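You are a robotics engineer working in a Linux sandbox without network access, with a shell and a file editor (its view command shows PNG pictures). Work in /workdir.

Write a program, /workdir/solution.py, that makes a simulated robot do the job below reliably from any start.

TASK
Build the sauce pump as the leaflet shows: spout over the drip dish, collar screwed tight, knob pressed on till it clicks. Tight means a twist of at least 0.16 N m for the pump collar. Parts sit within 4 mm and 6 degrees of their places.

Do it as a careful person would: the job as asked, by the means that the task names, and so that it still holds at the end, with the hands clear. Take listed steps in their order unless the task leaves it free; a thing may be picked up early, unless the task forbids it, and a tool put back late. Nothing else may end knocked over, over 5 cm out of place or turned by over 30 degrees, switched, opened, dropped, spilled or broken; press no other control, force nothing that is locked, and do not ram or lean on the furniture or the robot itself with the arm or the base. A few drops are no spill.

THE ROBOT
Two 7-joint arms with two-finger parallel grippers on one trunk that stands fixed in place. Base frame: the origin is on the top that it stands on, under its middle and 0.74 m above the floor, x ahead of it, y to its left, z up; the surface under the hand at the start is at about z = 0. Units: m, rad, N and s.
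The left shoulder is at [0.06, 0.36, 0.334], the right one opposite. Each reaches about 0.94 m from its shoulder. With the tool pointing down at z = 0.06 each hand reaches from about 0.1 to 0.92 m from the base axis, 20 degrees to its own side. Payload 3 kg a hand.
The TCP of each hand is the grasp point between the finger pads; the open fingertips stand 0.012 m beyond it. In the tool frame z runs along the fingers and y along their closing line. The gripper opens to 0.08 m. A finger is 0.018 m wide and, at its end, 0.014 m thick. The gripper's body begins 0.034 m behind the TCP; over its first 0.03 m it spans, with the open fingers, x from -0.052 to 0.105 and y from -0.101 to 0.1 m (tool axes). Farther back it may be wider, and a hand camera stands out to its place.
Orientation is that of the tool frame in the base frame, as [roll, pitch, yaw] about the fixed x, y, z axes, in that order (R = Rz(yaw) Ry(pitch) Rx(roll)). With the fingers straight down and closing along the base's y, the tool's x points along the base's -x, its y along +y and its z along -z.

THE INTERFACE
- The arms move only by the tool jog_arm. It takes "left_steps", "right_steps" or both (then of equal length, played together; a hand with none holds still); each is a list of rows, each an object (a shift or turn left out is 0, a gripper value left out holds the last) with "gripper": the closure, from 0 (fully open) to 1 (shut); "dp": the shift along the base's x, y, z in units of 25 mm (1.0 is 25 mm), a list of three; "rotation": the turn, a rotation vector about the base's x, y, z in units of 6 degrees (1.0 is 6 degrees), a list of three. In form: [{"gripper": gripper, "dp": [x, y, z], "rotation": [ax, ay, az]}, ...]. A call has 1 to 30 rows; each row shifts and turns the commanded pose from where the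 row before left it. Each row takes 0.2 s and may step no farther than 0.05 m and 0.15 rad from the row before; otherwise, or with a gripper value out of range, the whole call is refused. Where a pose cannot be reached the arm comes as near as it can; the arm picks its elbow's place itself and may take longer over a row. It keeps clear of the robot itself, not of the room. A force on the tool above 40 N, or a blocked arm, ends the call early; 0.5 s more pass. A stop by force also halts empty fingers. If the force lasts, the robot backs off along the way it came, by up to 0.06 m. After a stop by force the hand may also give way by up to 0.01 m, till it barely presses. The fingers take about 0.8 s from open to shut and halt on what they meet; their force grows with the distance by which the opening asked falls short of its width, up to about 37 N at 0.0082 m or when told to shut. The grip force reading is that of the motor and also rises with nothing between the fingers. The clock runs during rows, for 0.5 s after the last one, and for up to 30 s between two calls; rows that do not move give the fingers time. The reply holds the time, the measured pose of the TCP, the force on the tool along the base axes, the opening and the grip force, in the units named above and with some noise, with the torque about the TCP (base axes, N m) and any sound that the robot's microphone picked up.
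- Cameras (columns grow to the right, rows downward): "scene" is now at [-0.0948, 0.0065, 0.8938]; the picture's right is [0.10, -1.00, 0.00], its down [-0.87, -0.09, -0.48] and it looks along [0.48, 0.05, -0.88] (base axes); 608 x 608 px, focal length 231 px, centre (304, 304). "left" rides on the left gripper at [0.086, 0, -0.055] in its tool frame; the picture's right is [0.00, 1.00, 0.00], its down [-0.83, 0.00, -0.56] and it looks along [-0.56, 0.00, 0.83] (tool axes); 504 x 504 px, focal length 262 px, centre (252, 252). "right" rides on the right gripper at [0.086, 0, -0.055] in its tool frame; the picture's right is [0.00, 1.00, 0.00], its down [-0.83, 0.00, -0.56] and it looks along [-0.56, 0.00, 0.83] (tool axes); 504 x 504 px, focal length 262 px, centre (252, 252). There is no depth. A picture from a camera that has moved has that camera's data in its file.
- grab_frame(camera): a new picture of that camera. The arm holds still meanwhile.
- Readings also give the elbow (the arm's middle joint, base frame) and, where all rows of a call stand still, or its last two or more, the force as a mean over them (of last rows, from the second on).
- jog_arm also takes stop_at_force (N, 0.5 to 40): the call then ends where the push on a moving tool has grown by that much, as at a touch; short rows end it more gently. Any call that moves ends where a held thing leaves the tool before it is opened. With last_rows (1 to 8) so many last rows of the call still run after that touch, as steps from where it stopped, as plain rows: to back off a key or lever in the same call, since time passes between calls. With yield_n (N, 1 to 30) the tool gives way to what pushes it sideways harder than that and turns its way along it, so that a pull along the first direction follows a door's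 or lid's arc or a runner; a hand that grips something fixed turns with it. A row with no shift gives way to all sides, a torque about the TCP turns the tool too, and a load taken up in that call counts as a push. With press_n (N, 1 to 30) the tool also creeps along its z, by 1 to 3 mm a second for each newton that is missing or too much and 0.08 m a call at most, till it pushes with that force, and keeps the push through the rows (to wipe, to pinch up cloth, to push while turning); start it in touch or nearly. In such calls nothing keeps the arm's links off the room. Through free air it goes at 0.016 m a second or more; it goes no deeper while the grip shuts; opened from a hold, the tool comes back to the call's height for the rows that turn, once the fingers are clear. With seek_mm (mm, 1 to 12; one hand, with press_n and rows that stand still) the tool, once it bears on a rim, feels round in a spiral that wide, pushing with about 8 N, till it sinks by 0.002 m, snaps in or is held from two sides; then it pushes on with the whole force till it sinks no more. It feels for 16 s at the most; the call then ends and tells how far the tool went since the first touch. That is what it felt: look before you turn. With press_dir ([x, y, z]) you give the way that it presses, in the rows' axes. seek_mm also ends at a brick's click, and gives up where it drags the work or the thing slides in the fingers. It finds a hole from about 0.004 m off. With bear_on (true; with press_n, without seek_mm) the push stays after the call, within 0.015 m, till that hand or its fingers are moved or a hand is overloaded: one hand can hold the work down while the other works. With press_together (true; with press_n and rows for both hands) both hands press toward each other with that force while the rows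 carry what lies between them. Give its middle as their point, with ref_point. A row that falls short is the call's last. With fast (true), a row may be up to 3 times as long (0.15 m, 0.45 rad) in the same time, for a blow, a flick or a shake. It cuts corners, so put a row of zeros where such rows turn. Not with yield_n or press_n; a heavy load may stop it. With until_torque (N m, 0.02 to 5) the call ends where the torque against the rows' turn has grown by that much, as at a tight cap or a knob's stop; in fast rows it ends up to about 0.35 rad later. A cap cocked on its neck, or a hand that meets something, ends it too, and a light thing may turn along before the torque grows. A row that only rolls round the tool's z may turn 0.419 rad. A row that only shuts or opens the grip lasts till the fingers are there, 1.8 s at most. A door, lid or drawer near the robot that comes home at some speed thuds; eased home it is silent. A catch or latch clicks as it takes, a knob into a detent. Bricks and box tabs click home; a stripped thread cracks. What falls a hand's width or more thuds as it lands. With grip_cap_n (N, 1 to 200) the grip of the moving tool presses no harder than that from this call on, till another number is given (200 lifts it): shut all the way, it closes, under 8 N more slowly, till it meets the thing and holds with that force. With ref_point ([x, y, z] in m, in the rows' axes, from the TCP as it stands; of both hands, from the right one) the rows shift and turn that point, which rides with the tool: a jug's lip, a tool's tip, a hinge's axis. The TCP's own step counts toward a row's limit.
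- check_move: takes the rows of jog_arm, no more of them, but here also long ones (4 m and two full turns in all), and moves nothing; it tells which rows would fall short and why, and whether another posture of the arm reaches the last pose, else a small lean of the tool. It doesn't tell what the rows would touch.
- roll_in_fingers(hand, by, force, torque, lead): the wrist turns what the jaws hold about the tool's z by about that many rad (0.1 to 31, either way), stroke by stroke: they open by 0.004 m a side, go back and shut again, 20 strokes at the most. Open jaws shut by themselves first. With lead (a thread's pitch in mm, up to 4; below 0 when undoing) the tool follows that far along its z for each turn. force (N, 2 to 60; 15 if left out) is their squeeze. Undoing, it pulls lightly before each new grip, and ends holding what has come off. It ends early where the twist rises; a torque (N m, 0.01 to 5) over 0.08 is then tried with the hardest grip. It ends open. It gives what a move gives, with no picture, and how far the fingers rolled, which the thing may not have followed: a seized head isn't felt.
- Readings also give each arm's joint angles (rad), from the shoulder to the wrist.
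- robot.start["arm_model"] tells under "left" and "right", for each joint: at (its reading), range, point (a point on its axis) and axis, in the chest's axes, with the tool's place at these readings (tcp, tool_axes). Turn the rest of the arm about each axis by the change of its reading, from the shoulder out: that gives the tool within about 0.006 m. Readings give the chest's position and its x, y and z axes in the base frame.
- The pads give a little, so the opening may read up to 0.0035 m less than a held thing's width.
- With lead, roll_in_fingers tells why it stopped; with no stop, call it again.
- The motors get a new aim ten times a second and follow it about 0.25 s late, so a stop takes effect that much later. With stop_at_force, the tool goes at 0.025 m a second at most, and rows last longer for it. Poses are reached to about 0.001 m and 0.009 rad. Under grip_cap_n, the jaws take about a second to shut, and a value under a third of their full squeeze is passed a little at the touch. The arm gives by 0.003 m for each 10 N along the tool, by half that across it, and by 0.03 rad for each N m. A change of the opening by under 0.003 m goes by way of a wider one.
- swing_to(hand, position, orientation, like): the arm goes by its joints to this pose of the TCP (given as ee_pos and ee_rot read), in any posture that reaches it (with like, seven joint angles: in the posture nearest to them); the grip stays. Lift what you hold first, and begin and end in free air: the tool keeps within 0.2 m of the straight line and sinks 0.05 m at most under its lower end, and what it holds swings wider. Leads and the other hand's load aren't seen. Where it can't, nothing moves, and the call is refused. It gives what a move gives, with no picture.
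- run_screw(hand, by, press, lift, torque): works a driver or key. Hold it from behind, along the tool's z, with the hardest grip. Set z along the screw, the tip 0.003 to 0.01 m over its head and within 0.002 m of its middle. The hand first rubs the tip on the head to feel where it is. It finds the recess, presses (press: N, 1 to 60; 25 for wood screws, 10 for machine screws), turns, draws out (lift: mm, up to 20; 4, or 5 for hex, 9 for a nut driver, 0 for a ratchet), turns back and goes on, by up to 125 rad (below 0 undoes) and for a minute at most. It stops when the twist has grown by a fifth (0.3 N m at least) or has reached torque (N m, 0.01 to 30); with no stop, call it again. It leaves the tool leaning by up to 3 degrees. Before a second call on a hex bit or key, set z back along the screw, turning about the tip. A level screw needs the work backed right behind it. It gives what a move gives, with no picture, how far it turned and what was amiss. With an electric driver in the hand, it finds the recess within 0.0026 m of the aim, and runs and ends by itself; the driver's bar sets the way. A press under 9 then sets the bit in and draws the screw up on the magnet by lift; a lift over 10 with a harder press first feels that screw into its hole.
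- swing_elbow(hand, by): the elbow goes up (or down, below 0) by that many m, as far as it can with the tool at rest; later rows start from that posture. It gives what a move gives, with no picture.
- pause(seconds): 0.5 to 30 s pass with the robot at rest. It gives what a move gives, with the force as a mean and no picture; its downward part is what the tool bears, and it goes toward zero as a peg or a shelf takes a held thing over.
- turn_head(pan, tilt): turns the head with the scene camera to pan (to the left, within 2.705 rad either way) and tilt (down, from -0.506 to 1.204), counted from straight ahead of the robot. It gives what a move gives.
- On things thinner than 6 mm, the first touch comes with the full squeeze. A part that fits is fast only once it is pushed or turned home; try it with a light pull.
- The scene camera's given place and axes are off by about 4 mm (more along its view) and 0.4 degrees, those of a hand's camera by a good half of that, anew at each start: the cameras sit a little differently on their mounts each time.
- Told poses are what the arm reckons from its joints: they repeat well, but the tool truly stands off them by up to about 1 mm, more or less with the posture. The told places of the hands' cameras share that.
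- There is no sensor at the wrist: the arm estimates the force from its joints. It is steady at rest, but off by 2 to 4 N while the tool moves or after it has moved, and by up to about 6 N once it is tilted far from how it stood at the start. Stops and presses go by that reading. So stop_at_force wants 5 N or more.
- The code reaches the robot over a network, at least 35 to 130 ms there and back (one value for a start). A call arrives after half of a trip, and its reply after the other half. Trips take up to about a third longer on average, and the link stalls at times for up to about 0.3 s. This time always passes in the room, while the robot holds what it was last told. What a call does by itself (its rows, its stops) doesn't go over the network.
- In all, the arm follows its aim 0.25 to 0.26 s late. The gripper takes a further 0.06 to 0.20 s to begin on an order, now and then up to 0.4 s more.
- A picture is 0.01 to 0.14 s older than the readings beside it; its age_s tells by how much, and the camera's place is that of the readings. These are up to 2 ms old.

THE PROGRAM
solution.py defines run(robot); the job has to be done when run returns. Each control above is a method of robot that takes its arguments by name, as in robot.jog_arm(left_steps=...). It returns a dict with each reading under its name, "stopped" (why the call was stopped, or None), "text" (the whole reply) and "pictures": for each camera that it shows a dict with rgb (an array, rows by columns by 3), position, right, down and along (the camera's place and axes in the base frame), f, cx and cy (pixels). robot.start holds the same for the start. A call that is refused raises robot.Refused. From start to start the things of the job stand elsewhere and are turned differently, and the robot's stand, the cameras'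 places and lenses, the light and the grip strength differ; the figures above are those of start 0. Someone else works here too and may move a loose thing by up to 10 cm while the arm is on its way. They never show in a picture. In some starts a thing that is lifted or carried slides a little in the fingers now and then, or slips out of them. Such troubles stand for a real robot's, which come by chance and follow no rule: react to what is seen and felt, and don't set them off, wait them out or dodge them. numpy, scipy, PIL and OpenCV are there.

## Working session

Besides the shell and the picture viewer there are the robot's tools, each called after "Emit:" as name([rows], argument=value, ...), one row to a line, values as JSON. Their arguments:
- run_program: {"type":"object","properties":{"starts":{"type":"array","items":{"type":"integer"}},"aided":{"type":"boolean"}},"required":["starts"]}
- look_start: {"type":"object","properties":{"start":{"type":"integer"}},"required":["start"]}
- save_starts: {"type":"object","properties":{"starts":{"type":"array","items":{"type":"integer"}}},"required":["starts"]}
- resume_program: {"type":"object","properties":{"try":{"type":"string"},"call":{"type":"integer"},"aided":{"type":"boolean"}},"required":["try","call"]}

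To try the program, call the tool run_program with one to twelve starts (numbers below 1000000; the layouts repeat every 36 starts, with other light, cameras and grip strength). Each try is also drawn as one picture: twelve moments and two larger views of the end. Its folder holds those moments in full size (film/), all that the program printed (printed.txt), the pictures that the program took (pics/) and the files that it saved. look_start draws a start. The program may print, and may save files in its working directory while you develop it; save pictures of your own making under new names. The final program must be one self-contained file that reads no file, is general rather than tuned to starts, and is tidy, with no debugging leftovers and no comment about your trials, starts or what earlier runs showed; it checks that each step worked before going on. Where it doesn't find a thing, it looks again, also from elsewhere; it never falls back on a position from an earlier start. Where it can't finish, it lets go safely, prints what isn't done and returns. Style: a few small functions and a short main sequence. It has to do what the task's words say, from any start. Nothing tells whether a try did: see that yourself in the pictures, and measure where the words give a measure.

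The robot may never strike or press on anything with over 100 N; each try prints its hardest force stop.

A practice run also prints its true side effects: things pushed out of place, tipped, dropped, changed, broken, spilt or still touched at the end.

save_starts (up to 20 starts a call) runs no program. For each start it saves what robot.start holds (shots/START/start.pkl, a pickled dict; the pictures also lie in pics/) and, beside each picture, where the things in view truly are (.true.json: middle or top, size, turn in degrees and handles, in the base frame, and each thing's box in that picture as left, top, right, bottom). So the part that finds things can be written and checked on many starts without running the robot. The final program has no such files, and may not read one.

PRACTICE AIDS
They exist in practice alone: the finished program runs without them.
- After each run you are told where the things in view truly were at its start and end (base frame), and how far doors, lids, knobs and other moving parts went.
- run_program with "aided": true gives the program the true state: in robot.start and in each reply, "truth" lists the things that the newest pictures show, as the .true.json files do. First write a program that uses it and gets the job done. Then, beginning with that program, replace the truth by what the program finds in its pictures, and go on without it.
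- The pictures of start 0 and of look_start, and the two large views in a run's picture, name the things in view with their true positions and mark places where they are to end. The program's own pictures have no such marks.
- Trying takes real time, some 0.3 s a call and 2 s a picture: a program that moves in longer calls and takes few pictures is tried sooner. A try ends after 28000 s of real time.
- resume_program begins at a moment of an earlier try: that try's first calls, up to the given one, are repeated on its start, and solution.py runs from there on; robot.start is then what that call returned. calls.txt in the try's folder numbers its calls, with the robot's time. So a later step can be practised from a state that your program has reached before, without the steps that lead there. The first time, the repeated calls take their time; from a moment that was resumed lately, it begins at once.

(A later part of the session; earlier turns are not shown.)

View /workdir/v/a.png

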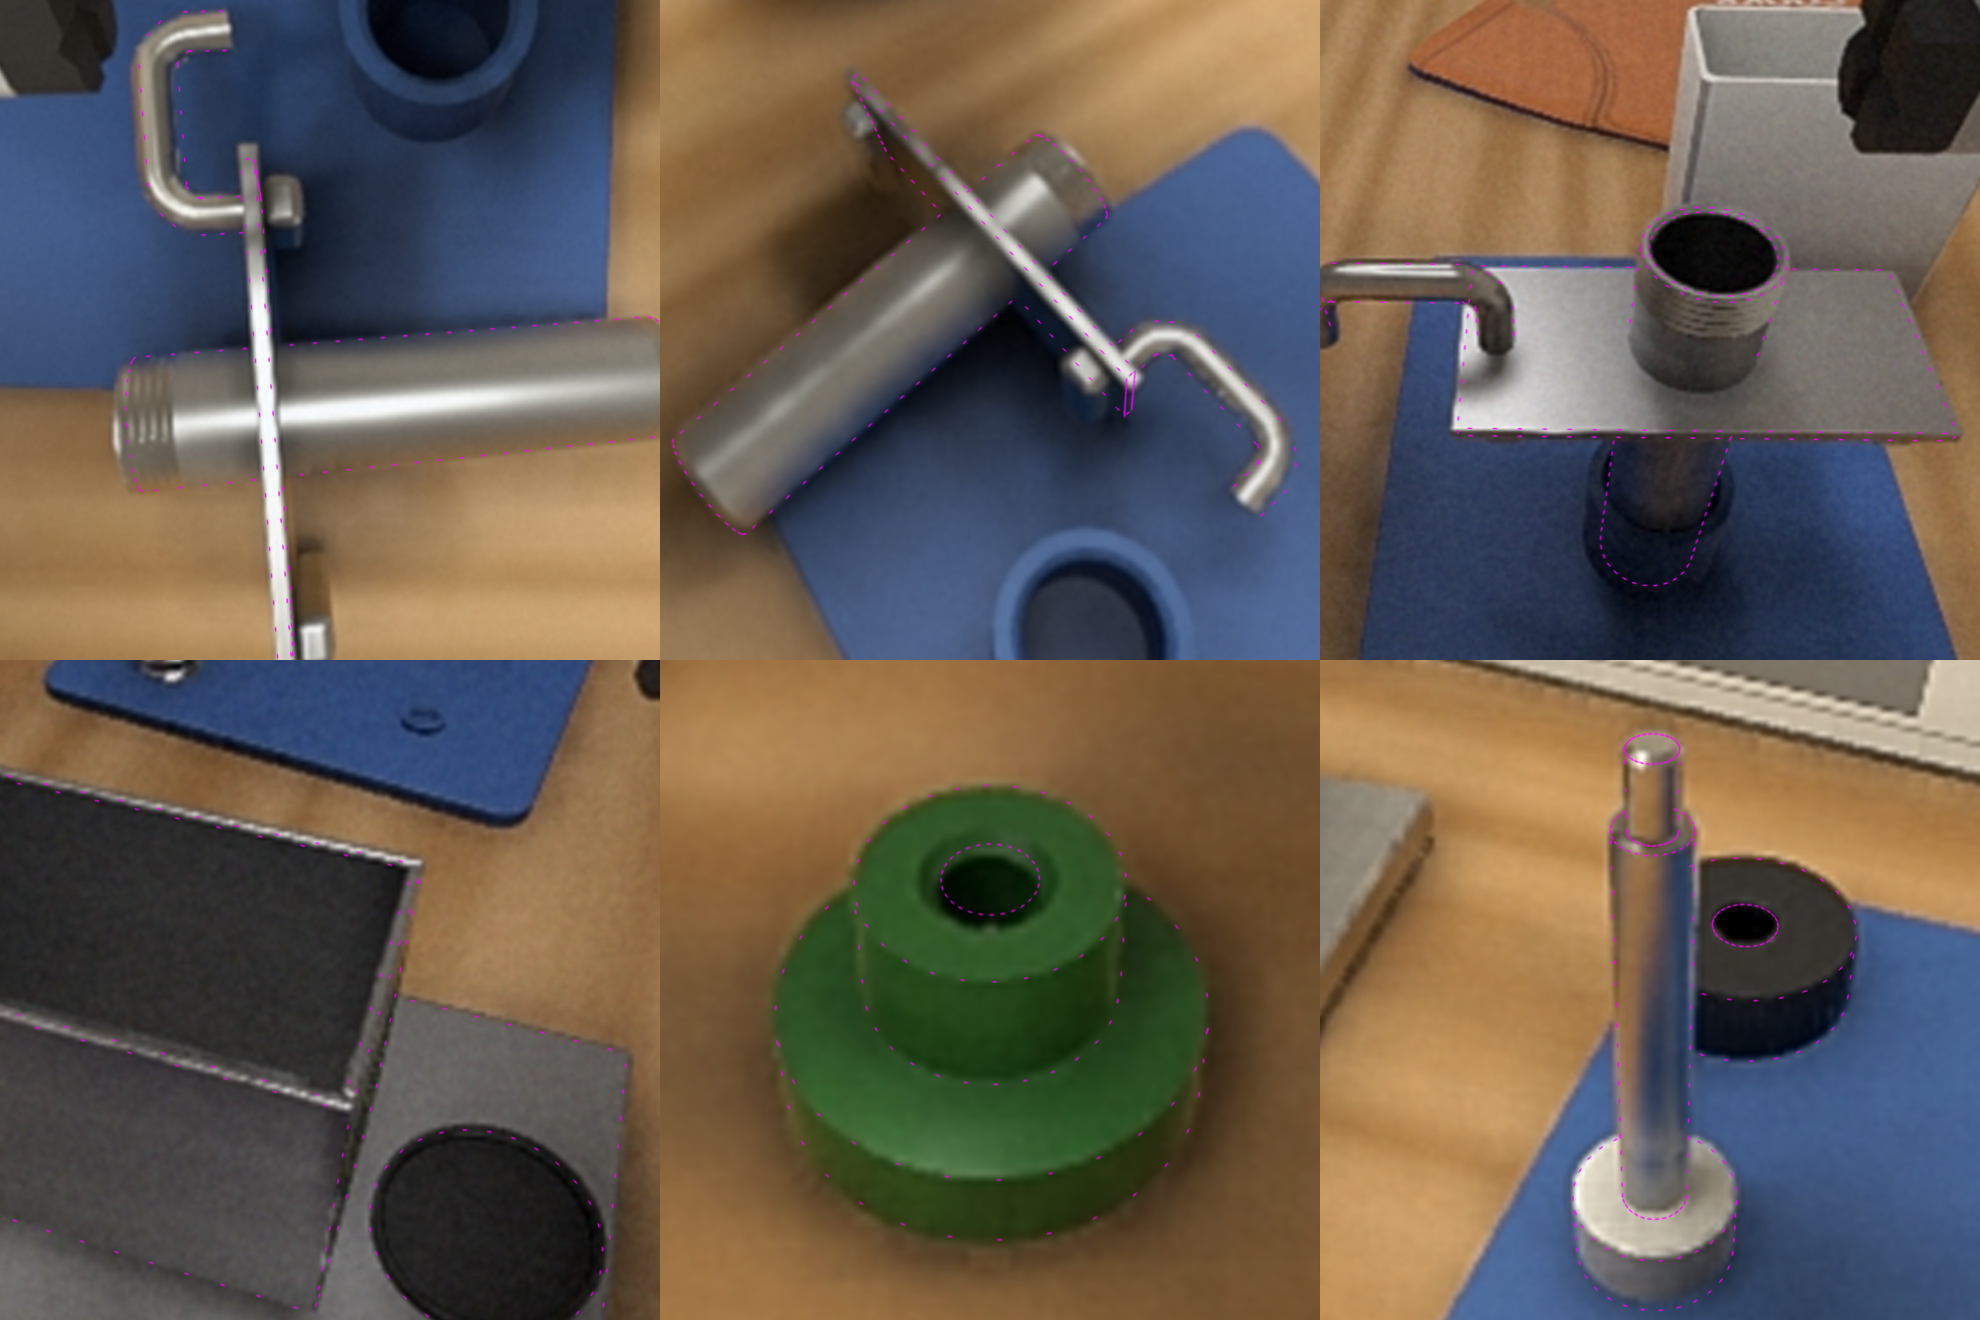

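```bash
cd /workdir && ls && wc -l src/*.py *.py && cat src/geo.py src/shape.py
```

```text
P.json
cal.pkl
dev.py
dims.py
e1.py
e2.py
e3.py
lib0.py
meas.py
models_p.py
mont.py
pics
runs
shots
solution.py
src
start0
t1.py
t2.py
t3.py
t4.py
tab.py
v
   46 src/geo.py
   37 src/kin0.py
  118 src/see.py
   97 src/shape.py
   36 dev.py
   64 dims.py
   25 e1.py
   26 e2.py
   24 e3.py
   36 lib0.py
   29 meas.py
   27 models_p.py
   20 mont.py
  106 solution.py
   12 t1.py
   10 t2.py
   12 t3.py
   18 t4.py
   12 tab.py
  755 total
import numpy as np
import cv2
from scipy.spatial import ConvexHull
from scipy.spatial.transform import Rotation

X, Y, Z = np.eye(3)
HANDS = ("left", "right")


# ---------------------------------------------------------------- poses

def unit(v):
    return v / (np.linalg.norm(v, axis=-1, keepdims=True) + 1e-12)


def pose(at=(0, 0, 0), turn=(0, 0, 0)):
    """4x4 pose from a position and a rotation vector or matrix."""
    T = np.eye(4)
    T[:3, :3] = turn if np.ndim(turn) == 2 else Rotation.from_rotvec(turn).as_matrix()
    T[:3, 3] = at
    return T


def spin(axis, degrees):
    return pose(turn=axis * np.radians(degrees))


def carry(T, points):
    """Points moved by one pose, or by each of a stack of poses."""
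    return points @ np.swapaxes(T[..., :3, :3], -1, -2) + T[..., None, :3, 3]


def gap(A, B):
    """Shift and rotation vector, in base axes, that lead from pose A to pose B."""
    turn = B[..., :3, :3] @ np.swapaxes(A[..., :3, :3], -1, -2)
    return np.concatenate([B[..., :3, 3] - A[..., :3, 3], Rotation.from_matrix(turn).as_rotvec()], -1)


def nudged(T, step):
    """Pose T after a shift and a turn about its own origin, in base axes."""
    return pose(T[:3, 3] + step[:3], Rotation.from_rotvec(step[3:]).as_matrix() @ T[:3, :3])


inv = np.linalg.inv
norm = np.linalg.norm
DOWN = spin(Y, 180)


# ---------------------------------------------------------------- shapes

def ring(r, z=0.0, x=0.0, y=0.0, n=28):
    a = np.arange(n) * 2 * np.pi / n
    return np.stack([x + r * np.cos(a), y + r * np.sin(a), np.full(n, z)], 1)


def rect(a, b, z, x=0.0, y=0.0):
    return np.array([[x + a, y + b, z], [x - a, y + b, z], [x - a, y - b, z], [x + a, y - b, z]])


def drum(r, z0, z1, x=0.0, y=0.0):
    return np.vstack([ring(r, z0, x, y), ring(r, z1, x, y)])


def block(a, b, z0, z1, x=0.0, y=0.0):
    return np.vstack([rect(a, b, z0, x, y), rect(a, b, z1, x, y)])


def pipe(r, *joints):
    """Straight round pieces from joint to joint, in a plane of constant y."""
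    pieces = []
    for a, b in zip(np.array(joints[:-1]), np.array(joints[1:])):
        lean = np.arctan2((b - a)[0], (b - a)[2])
        pieces.append(carry(pose(a, Y * lean), np.vstack([ring(r, z, n=14) for z in (0, norm(b - a))])))
    return pieces


def helix(r, z0, z1, turns):
    a = np.linspace(0, 2 * np.pi * turns, int(14 * turns))
    return np.stack([r * np.cos(a), r * np.sin(a), np.linspace(z0, z1, len(a))], 1)


def edge_samples(a, b, face, other, sharp, pitch):
    """Rows of point, direction, both face normals, sharpness and length along one edge."""
    n = int(np.ceil(norm(b - a) / pitch))
    return [[*(a + (b - a) * (i + .5) / n), *unit(b - a), *face, *other, sharp, norm(b - a) / n] for i in range(n)]


def hull_edges(hull, pitch):
    rows = []
    for f, k in np.argwhere(hull.neighbors > np.arange(len(hull.neighbors))[:, None]):
        face, other = hull.equations[[f, hull.neighbors[f, k]], :3]
        if face @ other < .9999:
            rows += edge_samples(*hull.points[np.delete(hull.simplices[f], k)], face, other, face @ other < .75, pitch)
    return rows


class Shape:
    """A thing's form, given in mm: convex solids, round pipes, drawn loops, thin wires and unseen bulk."""

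    def __init__(self, solids=(), pipes=(), loops=(), wires=(), bulk=(), pitch=6):
        hulls, pitch = [ConvexHull(s / 1000) for s in (*solids, *pipes, *bulk)], pitch / 1000
        self.planes = [np.unique(h.equations.round(6), axis=0) for h in hulls]
        self.opaque = self.planes[:len(solids)]
        self.corners = np.vstack([h.points for h in hulls])
        self.middle = (self.corners.min(0) + self.corners.max(0)) / 2
        self.radius = norm(self.corners - self.middle, axis=1).max()
        edges = [hull_edges(h, pitch) for h in hulls]
        self.skin = np.array(sum(edges, []))[:, :3]
        rows = sum(edges[:len(solids)], [])
        rows += [row for row in sum(edges[len(solids):len(solids) + len(pipes)], []) if not row[12]]
        for points, face in loops:
            for a, b in zip(points / 1000, np.roll(points, 1, 0) / 1000):
                rows += edge_samples(a, b, face, face, True, pitch)
        for points in wires:
            for a, b in zip(points[1:] / 1000, points[:-1] / 1000):
                rows += edge_samples(a, b, 0 * X, 0 * X, True, pitch)
        self.edges = np.array(rows)

    def distance(self, points):
        """Lower bound of each point's distance from the shape; negative inside."""
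        return np.min([(points @ p[:, :3].T + p[:, 3]).max(-1) for p in self.planes], 0)

    def hides(self, points, eye):
        """Which points have a solid between them and the eye."""
        hidden = np.zeros(len(points), bool)
        for p in self.opaque:
            near, far = points @ p[:, :3].T + p[:, 3] + .0004, p[:, :3] @ eye + p[:, 3] + .0004
            cut = near / (near - far + 1e-12)
            enter = np.where(near > 0, np.where(far < 0, cut, 2), 0).max(1)
            leave = np.where((near <= 0) & (far > 0), cut, 1).min(1)
            hidden |= enter < leave
        return hidden

    def outline(self, eye):
        """Visible edge points seen from the eye, with the direction across each edge and its length."""
        e = self.edges
        ray = unit(eye - e[:, :3])
        front, back = (ray * e[:, 6:9]).sum(1) >= 0, (ray * e[:, 9:12]).sum(1) >= 0
        keep = np.flatnonzero(np.where(e[:, 12] > 0, front | back, front != back))
        keep = keep[~self.hides(e[keep, :3], eye)]
        e, ray = e[keep], ray[keep]
        across = np.cross(e[:, 3:6], ray)
        return e[:, :3], unit(np.where(e[:, 12:13] > 0, across, e[:, 6:9] + e[:, 9:12])), e[:, 13] * norm(across, axis=1)
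```

```bash
cd /workdir && cat src/see.py src/kin0.py
```

```text
# ---------------------------------------------------------------- seeing

def blur(image, sigma):
    return cv2.GaussianBlur(image, (0, 0), sigma)


def sample(image, uv):
    """Image values at pixel places; zero outside the picture."""
    flat = uv.reshape(-1, uv.shape[-2], 2).astype(np.float32) - .5
    out = cv2.remap(image, flat, None, cv2.INTER_LINEAR)
    return out.reshape(uv.shape[:-1] + image.shape[2:])


def edge_maps(rgb):
    """Edge strength and direction (as a doubled angle), sharp and spread out."""
    tone = blur(np.log(rgb.astype(np.float32) + 25), .6)
    gx, gy = (cv2.Scharr(tone, -1, *d) / 32 for d in ((1, 0), (0, 1)))
    field = np.dstack([(gx * gx - gy * gy).sum(2), 2 * (gx * gy).sum(2)])
    energy = (gx * gx + gy * gy).sum(2)
    sharp = field / (.5 * energy + blur(energy, 2) + .0015)[..., None]
    maps = {0: sharp}
    for sigma in (1.5, 3):
        spread = blur(sharp, sigma)
        maps[sigma] = spread / (norm(spread, axis=2, keepdims=True) + .5 / sigma)
    return maps


class View:
    """One picture with its camera, and the hand that is in front of it."""

    def __init__(self, picture, camera, screens=()):
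        self.camera, self.rgb, self.screens = camera, picture["rgb"], list(screens)
        axes = np.array([picture[k] for k in ("right", "down", "along")]).T
        self.told = self.T = pose(picture["position"], Rotation.from_matrix(axes).as_matrix())
        self.f, self.centre = picture["f"], np.array([picture["cx"], picture["cy"]])
        self.maps = edge_maps(self.rgb)

    def local(self, points):
        return (points - self.T[:3, 3]) @ self.T[:3, :3]

    def pixels(self, points):
        p = self.local(points)
        return self.centre + self.f * p[..., :2] / np.maximum(p[..., 2:], 1e-3)

    def shows(self, points, others=()):
        """Which points lie in the picture and are not behind the hand or the other things."""
        seen = (np.abs(self.pixels(points) - self.centre) < self.centre - 4).all(-1)
        for shape, T in [*self.screens, *others]:
            eye = carry(inv(T), self.T[None, :3, 3])[0]
            own = carry(inv(T), points)
            way = eye - own
            reach = np.clip(((shape.middle - own) * way).sum(1) / (way * way).sum(1), 0, 1)
            near = seen & (norm(own + reach[:, None] * way - shape.middle, axis=1) < shape.radius)
            if near.any():
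                seen[near] = ~shape.hides(own[near], eye)
        return seen

    def outline(self, shape, T, others=()):
        """Visible edge points of a shape at pose T, their normals in the picture and lengths in pixels."""
        points, across, length = shape.outline(carry(inv(T), self.T[None, :3, 3])[0])
        points, across = carry(T, points), across @ T[:3, :3].T
        seen = self.shows(points, others) if others is not None else np.ones(len(points), bool)
        points, across, length = points[seen], across[seen], length[seen]
        ray = unit(points - self.T[:3, 3])
        along = np.cross(ray, across)
        u, v = unit(self.pixels(points + 1e-4 * along) - self.pixels(points)).T
        return points, np.stack([v, -u], 1), length * self.f / np.maximum(self.local(points)[:, 2], .02)

    def response(self, uv, normal, level=0):
        """How well the picture's edges agree with these normals, from -1 to 1."""
        z = sample(self.maps[level], uv)
        return z[..., 0] * (normal[..., 0] ** 2 - normal[..., 1] ** 2) + 2 * z[..., 1] * normal[..., 0] * normal[..., 1]

    def edge_offsets(self, shape, T, reach, others):
        """Per edge point: pixels to the nearest fitting edge, a weight, and the effect of moving the point."""
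        points, normal, length = self.outline(shape, T, others)
        if not len(points):
            return None
        steps = np.arange(-2 * reach - 1, 2 * reach + 1.1, .5)
        uv = self.pixels(points)[:, None] + steps[:, None] * normal[:, None]
        profile = self.response(uv, normal[:, None])
        lower, mid, upper = profile[:, :-2], profile[:, 1:-1], profile[:, 2:]
        merit = mid * (mid >= np.maximum(lower, upper)) * np.exp(-.5 * (steps[1:-1] / reach) ** 2)
        pick = np.arange(len(points)), merit.argmax(1)
        bend = np.maximum(2 * mid[pick] - lower[pick] - upper[pick], 1e-6)
        offset = steps[1:-1][pick[1]] + np.clip(.25 * (upper[pick] - lower[pick]) / bend, -.5, .5)
        p = self.local(points)
        slope = np.column_stack([normal, -(normal * p[:, :2]).sum(1) / p[:, 2]]) * self.f / p[:, 2:]
        return points, offset, np.maximum(merit[pick], 0) * np.minimum(length, 8) / 8, slope @ self.T[:3, :3].T


def fit(shape, T, views, others=(), slack=(.02, .02, .02, .3, .3, .3), reaches=(4, 4, 3, 3, 2, 2, 1.5, 1, 1)):
    """Pull a shape's outline onto the pictures' edges; slack is how far the given pose may be off."""
    first, stiff = T, np.diag(1 / np.square(slack)) if np.ndim(slack) == 1 else slack
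    for reach in reaches:
        hub = carry(T, shape.middle[None])[0]
        H, g = stiff.copy(), stiff @ gap(T @ pose(shape.middle), first @ pose(shape.middle))
        for found in (v.edge_offsets(shape, T, reach, others) for v in views):
            if found:
                points, offset, weight, slope = found
                J = np.hstack([slope, np.cross(points - hub, slope)])
                H, g = H + J.T @ (weight[:, None] * J), g + J.T @ (weight * offset)
        T = nudged(T @ pose(shape.middle), np.linalg.solve(H, g)) @ pose(-shape.middle)
    return T


def support(shape, T, views, others=()):
    """Mean edge agreement along the visible outline, and that outline's length in pixels."""
    total = size = 0.0
    for view in views:
        points, normal, length = view.outline(shape, T, others)
        if len(points):
            uv = view.pixels(points)[:, None] + np.array([-.6, 0, .6])[:, None] * normal[:, None]
            total += view.response(uv, normal[:, None]).max(1) @ length
            size += length.sum()
    return total / (size + 20), size
class Chain:
    def __init__(self, model, chest):
        self.zero = np.array(model["at"])
        self.low, self.high = np.array(model["range"]).T
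        self.axes = unit(np.array(model["axis"]))
        self.points = np.array(model["point"]) + chest
        self.tool = pose(np.array(model["tcp"]) + chest, Rotation.from_matrix(np.array(model["tool_axes"]).T).as_matrix())
    def links(self, q):
        T, out = np.eye(4), []
        for axis, point, angle in zip(self.axes, self.points, (q - self.zero).T):
            step = np.tile(np.eye(4), (len(q), 1, 1))
            step[:, :3, :3] = Rotation.from_rotvec(angle[:, None] * axis).as_matrix()
            step[:, :3, 3] = point - step[:, :3, :3] @ point
            T = T @ step
            out.append(T)
        return np.stack(out, 1)
    def fk(self,q): return self.links(np.atleast_2d(q))[:,-1]@self.tool
    def solve(self, goals, q, rest=None, rounds=40):
        q=np.array(q,float)
        for i in range(rounds):
            L = self.links(q)
            tool = L[:, -1] @ self.tool
            axes = np.einsum("njab,jb->nja", L[..., :3, :3], self.axes)
            points = np.einsum("njab,jb->nja", L[..., :3, :3], self.points) + L[..., :3, 3]
            J = np.concatenate([np.cross(axes, tool[:, None, :3, 3] - points), .3*axes], -1)
            miss = gap(tool, goals)*[1,1,1,.3,.3,.3]
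            back = J @ inv(J.transpose(0, 2, 1) @ J + 2e-4 * np.eye(6))
            pull = 0*q if rest is None or i>rounds-6 else .2*(rest-q)
            step = pull+np.einsum("nja,na->nj", back, miss-np.einsum('nja,nj->na',J,pull))
            step /= np.maximum(1, np.abs(step).max(1, keepdims=True) / .5)
            q = np.clip(q + step, self.low + .04, self.high - .04)
        return q, norm(miss, axis=1)
CAM=pose([.086,0,-.055],Rotation.from_matrix(np.array([[0,1,0],[-.828,0,-.5607],[-.5607,0,.828]]).T).as_matrix())
def viewpose(eye,az,lean):
    R=spin(Z,az)@spin(Y,lean)@DOWN
    return pose(np.array(eye)-R[:3,:3]@CAM[:3,3],R[:3,:3])
REST=np.array([0,-.3,0,2.2,0,1.2,0])
```

```bash
cd /workdir && cat models_p.py dev.py e3.py && cat P.json
```

```text
P=dict(sb=12,sa=64,sw=33,si=3,sx=28,dr=28,dx=100,dz=15,sh=100,sA=100,sB=70,
 ja=60,jb=29,ja0=55,jb0=24,jw=3,jh=115,
 br=17.5,bt=18,bi=15,bp0=105,bp1=109,spx=52,spz=130,spe=100,spb=110,spr=5,spk=7,bh=140,bA=60,bB=29,
 pr=14,ph=12,rr=6,rh=92,tr=4,pH=104,
 cr=23,ch=18,ci=6.5,
 kr=11,kh=13,kR=19,k1=17,k2=25,k3=28,ki=4,
 hr=11.8,hn=11,h0=1.2,h1=73.8,
 ba=100,bb=105,bz=8,cupx=0.1,cupy=-50,cupr=23.5,cupi=19,cuph=48,pegx=-50,pegy=0.1,pegr=7,
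 la=210,lx0=-96,lx1=60,lh_=265,
 qa=50,qb=120,qh=20,qy=90,qr=5)
import os,json
if os.path.exists('/workdir/P.json'): P.update(json.load(open('/workdir/P.json')))
def models(P,only=None):
    globals().update(P); M={}
    M['stand']=lambda:Shape([block(sA,sB,0,sb,sx),block(sa,sw,sb,sh)],loops=[(rect(sa-si,sw-si,sh),Z),(ring(dr,dz,dx),Z)],pitch=9.7)
    M['jar']=lambda:Shape([np.vstack([rect(ja0,jb0,0),rect(ja,jb,jh)])],loops=[(rect(ja-jw,jb-jw,jh),Z)],pitch=7.7)
    M['body']=lambda:Shape([drum(br,0,bh),block(bA,bB,bp0,bp1)],pipe(spr,(spx,0,bp1),(spx,0,spz-spk),(spx+spk,0,spz),(spe-spk,0,spz),(spe,0,spz-spk),(spe,0,spb)),[(ring(bi,bh),Z)],pitch=6.3)
    M['ball']=lambda:Shape([np.vstack([ring(8*np.cos(a),8+8*np.sin(a),n=16) for a in np.linspace(-1.4,1.4,9)])])
    M['spring']=lambda:Shape(wires=[helix(hr,h0,h1,hn),helix(hr,h0,h0,1),helix(hr,h1,h1,1)],bulk=[drum(13,0,75)],pitch=7)
    M['plunger']=lambda:Shape([drum(pr,0,ph),drum(rr,ph,rh),drum(tr,rh,pH)],pitch=4.3)
    M['collar']=lambda:Shape([drum(cr,0,ch)],loops=[(ring(ci,ch),Z),(ring(18,0),-Z)],pitch=6.3)
    M['knob']=lambda:Shape([drum(kr,0,kh),np.vstack([ring(kr,kh),drum(kR,k1,k2),ring(10,k3),ring(3,29)])],loops=[(ring(ki,0),-Z)],pitch=6.3)
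    M['jar board']=lambda:Shape([block(ba,bb,0,bz),drum(cupr,8,cuph,cupx,cupy)],loops=[(ring(cupi,cuph,cupx,cupy),Z)],pitch=12.1)
    M['parts board']=lambda:Shape([block(ba,bb,0,bz),drum(pegr,8,28,pegx,pegy)],pitch=12.1)
    M['leaflet']=lambda:Shape([np.array([[x,y,z] for y in(-la,la) for x,z in((lx0,0),(lx0+3,0),(lx1,lh_),(lx1+3,lh_))])],bulk=[np.array([[x,y,z] for y in(-210,210) for x,z in((-96,0),(96,0),(96,265),(90,265))])],pitch=20.3)
    M['press']=lambda:Shape([block(qa,qb,0,qh),drum(qr,qh,102,0,qy),drum(qr,qh,102,0,-qy)],pitch=9.7)
    return {k:f() for k,f in M.items() if only is None or k in only}
import pickle,json,glob,time,sys
for f in ('geo','shape','see'): exec(open(f'/workdir/src/{f}.py').read())
exec(open('/workdir/models_p.py').read())
np.set_printoptions(precision=4,suppress=True,linewidth=160)
CAM=pose([.086,0,-.055],Rotation.from_matrix(np.array([[0,1,0],[-.828,0,-.5607],[-.5607,0,.828]]).T).as_matrix())
FING=Shape([np.vstack([rect(11,9,14,0,s*47),rect(13,18,-36,0,s*60)]) for s in (1,-1)]+[block(30,105,-90,-34)],pitch=50)
def mkview(cam,pic):
    v=View(pic,cam)
    if cam!='scene': v.screens=[(FING,v.told@inv(CAM))]
    return v
NAMES={'pump stand':'stand','sauce jar':'jar','pump body':'body','valve ball':'ball','pump spring':'spring','pump plunger':'plunger','pump collar':'collar','pump knob':'knob','pump leaflet':'leaflet','pump parts board':'parts board','pump jar board':'jar board','press base':'press'}
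def truth(i):
    t={NAMES[x['name']]:x for x in json.load(open(f'/workdir/shots/{i}/pics/000_scene.true.json'))['things']}
    for c,p,r in survey(i):
        for x in (r or {}).get('truth',[]): t.setdefault(NAMES.get(x['name'],x['name']),x)
    return t
def survey(i): return pickle.load(open(glob.glob(f'/workdir/runs/00[6-9]_start{i}/survey.pkl')[0],'rb'))
def draw(v,items,s=3,box=None,flip=True):
    im=cv2.resize(v.rgb[...,::-1],None,fx=s,fy=s,interpolation=cv2.INTER_CUBIC)
    for sh,T in items:
        p,n,l=v.outline(sh,T,[o for o in items if o[0] is not sh])
        for (x,y),(a,b) in zip(v.pixels(p)*s-.5,n):
            cv2.line(im,(int((x-2*b)*16),int((y+2*a)*16)),(int((x+2*b)*16),int((y-2*a)*16)),(255,0,255),1,cv2.LINE_AA,4)
    if box is not None:
        c,w=box; c=v.pixels(np.array(c))*s
        im=cv2.getRectSubPix(im,(w,w),tuple(map(float,c)))
    return im[::-1,::-1].copy() if flip and v.camera!='scene' else im
def grid(I,n,path='/workdir/v/a.png'):
    I=list(I)
    while len(I)%n: I.append(I[0]*0)
    cv2.imwrite(path,np.vstack([np.hstack(I[k:k+n]) for k in range(0,len(I),n)]))
def tpose(M,name,t):
    off=-90 if name in('stand','body','jar') else 90
    R=spin(Z,t['yaw']+off)
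    if t['tilt']>170: R=R@spin(X,180)
    return pose(t['centre'])@R@pose(-M[name].middle)
import pickle,time
def run(robot):
    s=robot.start; t0=time.time()
    ch={h:Chain(s['arm_model'][h],np.array(s['chest position'])) for h in HANDS}
    def swing(h,T,q):
        r=robot.swing_to(hand=h,position=list(T[:3,3]),orientation=list(Rotation.from_matrix(T[:3,:3]).as_euler('xyz')),like=list(q))

        return r
    PARK=np.array([-.7,-.5,0,2.1,0,1.5,0])
    for h in HANDS:
        T=pose(np.array(s[h+'_ee_pos'])*[0,1,0]+[.42,0,.42])@DOWN
        q,_=ch[h].solve(T[None],np.array(s[h+'_joint angles'])[None]); swing(h,T,q[0])
    swing('right',ch['right'].fk(PARK)[0],PARK)
    out=[('scene',robot.start['pictures']['scene'],None)]
    for h,sg in (('left',1),('right',-1)):
        for eye,az,lean in [([.42,.25*sg,.36],120*sg,15),([.33,-.08*sg,.34],80*sg,10),([.25,.18*sg,.36],0,30),([.33,.44*sg,.34],-80*sg,15)]:
            T=viewpose(eye,az,lean)
            q,e=ch[h].solve(T[None],REST[None],REST)
            swing(h,T,q[0])
            r=robot.grab_frame(camera=h)
            out.append((h,r['pictures'][h],{k:v for k,v in r.items() if k.startswith(h) or k=='truth'}))
        swing(h,ch[h].fk(PARK)[0],PARK)
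    out.append(('scene',robot.grab_frame(camera='scene')['pictures']['scene'],None))
    pickle.dump(out,open('survey.pkl','wb'))
{"sb": 13.072643207569097, "sa": 63.233548201410144, "sw": 32.26802154577246, "si": 1.744712528933947, "sx": 29.13198496867416, "dr": 28.110613130245305, "dx": 97.35544907831915, "dz": 16.892401671966844, "sh": 98.08135294390995, "sA": 98.2766577082158, "sB": 68.38478591087103, "ja": 59.841128193521165, "jb": 28.889236756408298, "ja0": 56.9069708248426, "jb0": 26.353060852745745, "jw": 2.8840666118167606, "jh": 114.77908334673374, "br": 14.410530372565256, "bt": 18, "bi": 14.336701881330972, "bp0": 106.10138601697749, "bp1": 106.20423500337772, "spx": 51.98715044299505, "spz": 127.7775273071784, "spe": 97.60481349943736, "spb": 110, "spr": 4.7699593567542635, "spk": 5.7682073305903545, "bh": 138.46196823942526, "bA": 61.85932285104806, "bB": 29.13404757822588, "pr": 14.183678937920732, "ph": 14.563501151296002, "rr": 5.573684150206091, "rh": 90.93835277163282, "tr": 3.450821783081593, "pH": 103.30122592337405, "cr": 23.19853613283506, "ch": 17.031725230536182, "ci": 6.872912582694707, "kr": 11.066124780025874, "kh": 12.933712440956358, "kR": 18.951348421079967, "k1": 15.377467692455287, "k2": 24.209761066095957, "k3": 28.39767817853023, "ki": 4, "hr": 11.992209423543127, "hn": 11.000000437761638, "h0": 0.7104621537725224, "h1": 74.61779366305369, "ba": 99.84115505241977, "bb": 104.73341567562913, "bz": 6.511346217435796, "cupx": -0.1381531510126353, "cupy": -49.822699781990444, "cupr": 24.138369952104732, "cupi": 17.675596989135848, "cuph": 46.45987571558004, "pegx": -50.07338583243474, "pegy": 0.9121629095187991, "pegr": 7.366894085937276, "la": 210.29655829476872, "lx0": -94.36992308536357, "lx1": 40.94395282132122, "lh_": 265, "qa": 49.18701253632558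, "qb": 118.92221780630142, "qh": 17.502095463691415, "qy": 100.28494744002816, "qr": 5}
```

```bash
cd /workdir && cat dims.py && python3 -c "
import json
for t in json.load(open('shots/7/pics/000_scene.true.json'))['things']: print(t)
"; ls start0/pics runs; which gcc g++ cc; python3 -c "import numba" ; python3 -c "import mujoco"
```

```text
exec(open('dev.py').read())
from scipy.spatial import cKDTree
import sys
P['qy']=P['qy'] if os.path.exists('P.json') else 98
fixed={'hn','la','sA','sB','sh','jh','bh','pH','lx0','lh_'}
own={'stand':'sb sa sw si sx dr dx dz sA sB sh','jar':'ja jb ja0 jb0 jw jh','body':'br bi bp0 bp1 spx spz spe spr spk bh bA bB','plunger':'pr ph rr rh tr pH','collar':'cr ch ci','knob':'kr kh kR k1 k2 k3','spring':'hr h0 h1 hn','jar board':'ba bb bz cupx cupy cupr cupi cuph','parts board':'ba bb bz pegx pegy pegr','leaflet':'la lx0 lx1','press':'qa qb qh qy','ball':''}
own={k:v.split() for k,v in own.items()}
keys=sorted({k for v in own.values() for k in v}); K={k:i for i,k in enumerate(keys)}
M=models(P)
data=[]
for i in [5,7,10,18,20,22,24,25,26,32,2,9,1,3,13,27]:
    t=truth(i); V=[mkview(c,p) for c,p,r in survey(i)[1:9]]
    if i==7: V+=[mkview('left' if n[0]=='L' else 'right',pickle.load(open(f'runs/004_start7/{n}.pkl','rb'))[0]) for n in 'L0 L1 L2 L3 L4 L5 R0 R1'.split()]
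    if i==2: V+=[mkview('left' if n[0]=='L' else 'right',pickle.load(open(f'runs/005_start2/{n}.pkl','rb'))[0]) for n in 'L4 L5 R0 R2 R3 R4 R5 R6 R7'.split()]
    W={n:tpose(M,n,t[n]) for n in M if n in t and t[n]['tilt'] in(0,180)}
    for n,T in W.items():
        if t[n]['tilt']==0: T[2,3]=t[n]['foot_top_z'][0]
        if n=='body': W[n]=pose(t[n]['centre'])@spin(Z,t[n]['yaw']-90)@pose([-.023,0,-.07])
        if n=='leaflet': W[n]=pose(np.array(t[n]['centre'])*[1,1,0])@spin(Z,t[n]['yaw']+90)
    if 'spring' in W:
        c=[fit(M['spring'],W['spring']@spin(Z,a),V,slack=(.002,.002,.001,.001,.001,.5)) for a in range(0,360,45)]
        b=max(c,key=lambda T:support(M['spring'],T,V)[0]); print(i,'spring spin',np.degrees(gap(W['spring'],b)[5]).round(),support(M['spring'],b,V)[0].round(2))
        W['spring']=pose(W['spring'][:3,3],Z*gap(np.eye(4),b)[5])
    data.append(dict(i=i,V=V,W=W,W0=dict(W),C={h:np.zeros(6) for h in HANDS}))
for it,reach in enumerate([3,3,2,2,1.5,1,1,1,1]):
    M=models(P); D={}
    for n in M:
        D[n]=[]
        for k in own[n]:
            e=models({**P,k:P[k]+.003},[n])[n].edges[:,:3]
            d,j=cKDTree(e).query(M[n].edges[:,:3]); dd=(e[j]-M[n].edges[:,:3])/.003; dd[d>1e-4]=0; D[n].append(dd)
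    trees={n:cKDTree(M[n].edges[:,:3]) for n in M}
    HS=np.eye(len(keys))*.5; gS=np.zeros(len(keys)); keep=[]; res=[]
    for d in data:
        names=list(d['W']); N=12+3*len(names); H=np.zeros((N+len(keys),)*2); g=np.zeros(len(H))
        for a,h in enumerate(HANDS):
            w=1/np.array([.002]*3+[.004]*3)**2; H[range(6*a,6*a+6),range(6*a,6*a+6)]+=w; g[6*a:6*a+6]-=w*d['C'][h]
        for a,n in enumerate(names):
            w=1/np.array([.0003,.0003,.005 if n!='spring' else .3])**2; s=slice(12+3*a,15+3*a); H[s,s]+=np.diag(w); g[s]+=w*gap(d['W'][n],d['W0'][n])[[0,1,5]]
            T=d['W'][n]; oth=[(M[m],d['W'][m]) for m in names if m!=n]
            for v in d['V']:
                f=v.edge_offsets(M[n],T,reach,oth)
                if not f: continue
                p,o,w,sl=f; J=np.zeros((len(p),len(H))); c=6*HANDS.index(v.camera)
                J[:,c:c+3]=-sl@v.T[:3,:3]; J[:,c+3:c+6]=-np.cross(p-v.T[:3,3],sl)@v.T[:3,:3]
                J[:,s]=np.column_stack([sl[:,:2],np.cross(p-T[:3,3],sl)[:,2]])
                idx=trees[n].query(carry(inv(T),p))[1]
                for k,dd in zip(own[n],D[n]): J[:,N+K[k]]=((dd[idx]@T[:3,:3].T)*sl).sum(1)
                H+=J.T@(w[:,None]*J); g+=J.T@(w*o); res.append(((w*o*o).sum(),w.sum()))
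        A=inv(H[:N,:N]); B=H[:N,N:]
        HS+=H[N:,N:]-B.T@A@B; gS+=g[N:]-B.T@A@g[:N]; keep.append((A,B,g[:N],names))
    for k in fixed: 
        if k in K and (it<3 or k in('hn',)): HS[K[k],K[k]]+=1e7
    dp=np.linalg.solve(HS,gS)*(it>0)
    for k in keys: P[k]+=float(dp[K[k]])
    for d,(A,B,g,names) in zip(data,keep):
        x=A@(g-B@dp)
        for a,h in enumerate(HANDS): d['C'][h]+=x[6*a:6*a+6]
        for v in d['V']: v.T=v.told@pose(*d['C'][v.camera].reshape(2,3))
        for a,n in enumerate(names): u=x[12+3*a:15+3*a]; d['W'][n]=nudged(d['W'][n],np.array([u[0],u[1],0,0,0,u[2]]))
    r=np.sum(res,0); print(it,np.sqrt(r[0]/r[1]).round(3),r[1].round())
print({k:round(P[k],1) for k in keys})
C=np.array([d['C'][h] for d in data for h in HANDS])*1000; print(C.mean(0),C.std(0))
json.dump(P,open('P.json','w')); pickle.dump({d['i']:(d['C'],d['W']) for d in data},open('cal.pkl','wb'))
{'name': 'pump stand', 'centre': [0.313, 0.085, 0.05], 'size': [0.14, 0.2, 0.1], 'yaw': -88.0, 'tilt': 0, 'foot_top_z': [0.0, 0.1], 'box': [268, 283, 309, 345]}
{'name': 'sauce jar', 'centre': [0.409, 0.386, 0.066], 'size': [0.058, 0.12, 0.115], 'yaw': 88.0, 'tilt': 0, 'foot_top_z': [0.008, 0.123], 'box': [192, 260, 224, 304]}
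{'name': 'pump body', 'centre': [0.311, 0.24, 0.078], 'size': [0.058, 0.166, 0.14], 'yaw': -90.0, 'tilt': 0, 'foot_top_z': [0.008, 0.148], 'box': [231, 281, 255, 324]}
{'name': 'valve ball', 'centre': [0.399, -0.032, 0.008], 'size': [0.016, 0.016, 0.016], 'yaw': -126.0, 'tilt': 0, 'foot_top_z': [0.0, 0.016]}
{'name': 'pump spring', 'centre': [0.411, -0.126, 0.046], 'size': [0.026, 0.026, 0.075], 'yaw': 99.0, 'tilt': 0, 'foot_top_z': [0.008, 0.083], 'box': [344, 285, 354, 301]}
{'name': 'pump plunger', 'centre': [0.181, -0.273, 0.052], 'size': [0.028, 0.028, 0.104], 'yaw': 146.0, 'tilt': 0, 'foot_top_z': [0.0, 0.104], 'box': [386, 350, 401, 364]}
{'name': 'pump collar', 'centre': [0.137, -0.205, 0.009], 'size': [0.046, 0.046, 0.018], 'yaw': -14.0, 'tilt': 0, 'foot_top_z': [0.0, 0.018], 'box': [364, 363, 380, 379]}
{'name': 'pump knob', 'centre': [0.37, -0.204, 0.023], 'size': [0.038, 0.038, 0.029], 'yaw': -59.0, 'tilt': 0, 'foot_top_z': [0.008, 0.037], 'box': [364, 301, 375, 312]}
{'name': 'pump leaflet', 'centre': [0.592, 0.115, 0.133], 'size': [0.42, 0.193, 0.265], 'yaw': -93.0, 'tilt': 0, 'foot_top_z': [0.0, 0.265], 'box': [228, 197, 349, 282]}
{'name': 'pump jar board', 'centre': [0.332, 0.29, 0.024], 'size': [0.21, 0.2, 0.048], 'yaw': -90.0, 'tilt': 0, 'foot_top_z': [0.0, 0.048], 'box': [202, 286, 267, 337]}
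{'name': 'pump parts board', 'centre': [0.351, -0.195, 0.014], 'size': [0.21, 0.2, 0.028], 'yaw': -95.0, 'tilt': 0, 'foot_top_z': [0.0, 0.028], 'box': [335, 287, 395, 343]}
{'name': 'press base', 'centre': [0.432, -0.49, 0.051], 'size': [0.24, 0.1, 0.102], 'yaw': -90.0, 'tilt': 0, 'foot_top_z': [0.0, 0.102], 'box': [409, 284, 485, 313]}
runs:
002_start1
004_start7
005_start2
006_start0
006_start1
006_start2
007_start10
007_start11
007_start12
007_start13
007_start14
007_start3
007_start4
007_start5
007_start6
007_start7
007_start8
007_start9
008_start15
008_start16
008_start17
008_start18
008_start19
008_start20
008_start21
008_start22
008_start23
008_start24
008_start25
008_start26
009_start27
009_start28
009_start29
009_start30
009_start31
009_start32
009_start33
009_start34
009_start35

start0/pics:
000_left.json
000_left.png
000_right.json
000_right.png
000_scene.json
000_scene.pngwhich: no gcc in (/usr/local/sbin:/usr/local/bin:/usr/sbin:/usr/bin:/sbin:/bin)
which: no g++ in (/usr/local/sbin:/usr/local/bin:/usr/sbin:/usr/bin:/sbin:/bin)
which: no cc in (/usr/local/sbin:/usr/local/bin:/usr/sbin:/usr/bin:/sbin:/bin)
Traceback (most recent call last):
  File "<string>", line 1, in <module>
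    import numba
ModuleNotFoundError: No module named 'numba'
```

Emit:
look_start(start=7)

```text
t: 0.0
left_ee_pos: [0.5084, 0.1953, 0.3395]
left_ee_rot: [-3.141, 0.0, -3.141]
left_ft_force: [0.0, 0.0, 0.0]
left_ft_torque: [0.0, 0.0, 0.0]
left_grip_width: 0.0802
left_grasp_force: 0.1
left_joint angles: [0.225, -0.215, 0.12, 2.29, 0.03, 1.065, 0.328]
left_elbow: [0.0699, 0.3478, 0.6601]
right_ee_pos: [0.5851, -0.2253, 0.3367]
right_ee_rot: [3.141, 0.0, -3.14]
right_ft_force: [0.0, 0.0, 0.0]
right_ft_torque: [0.0, 0.0, 0.0]
right_grip_width: 0.0802
right_grasp_force: 0.1
right_joint angles: [0.171, -0.019, 0.08, 2.08, 0.002, 1.08, 0.25]
right_elbow: [0.134, -0.3409, 0.652]
chest position: [-0.0001, 0.0, 0.334]
chest axes: [[1.0, 0.0, 0.0], [0.0, 1.0, 0.0], [0.0, 0.0, 1.0]]
head pan, tilt: [0.066, 1.084]
pictures: runs/010_start7/pics/000_scene.png, runs/010_start7/pics/000_right.png, runs/010_start7/pics/000_left.png
```

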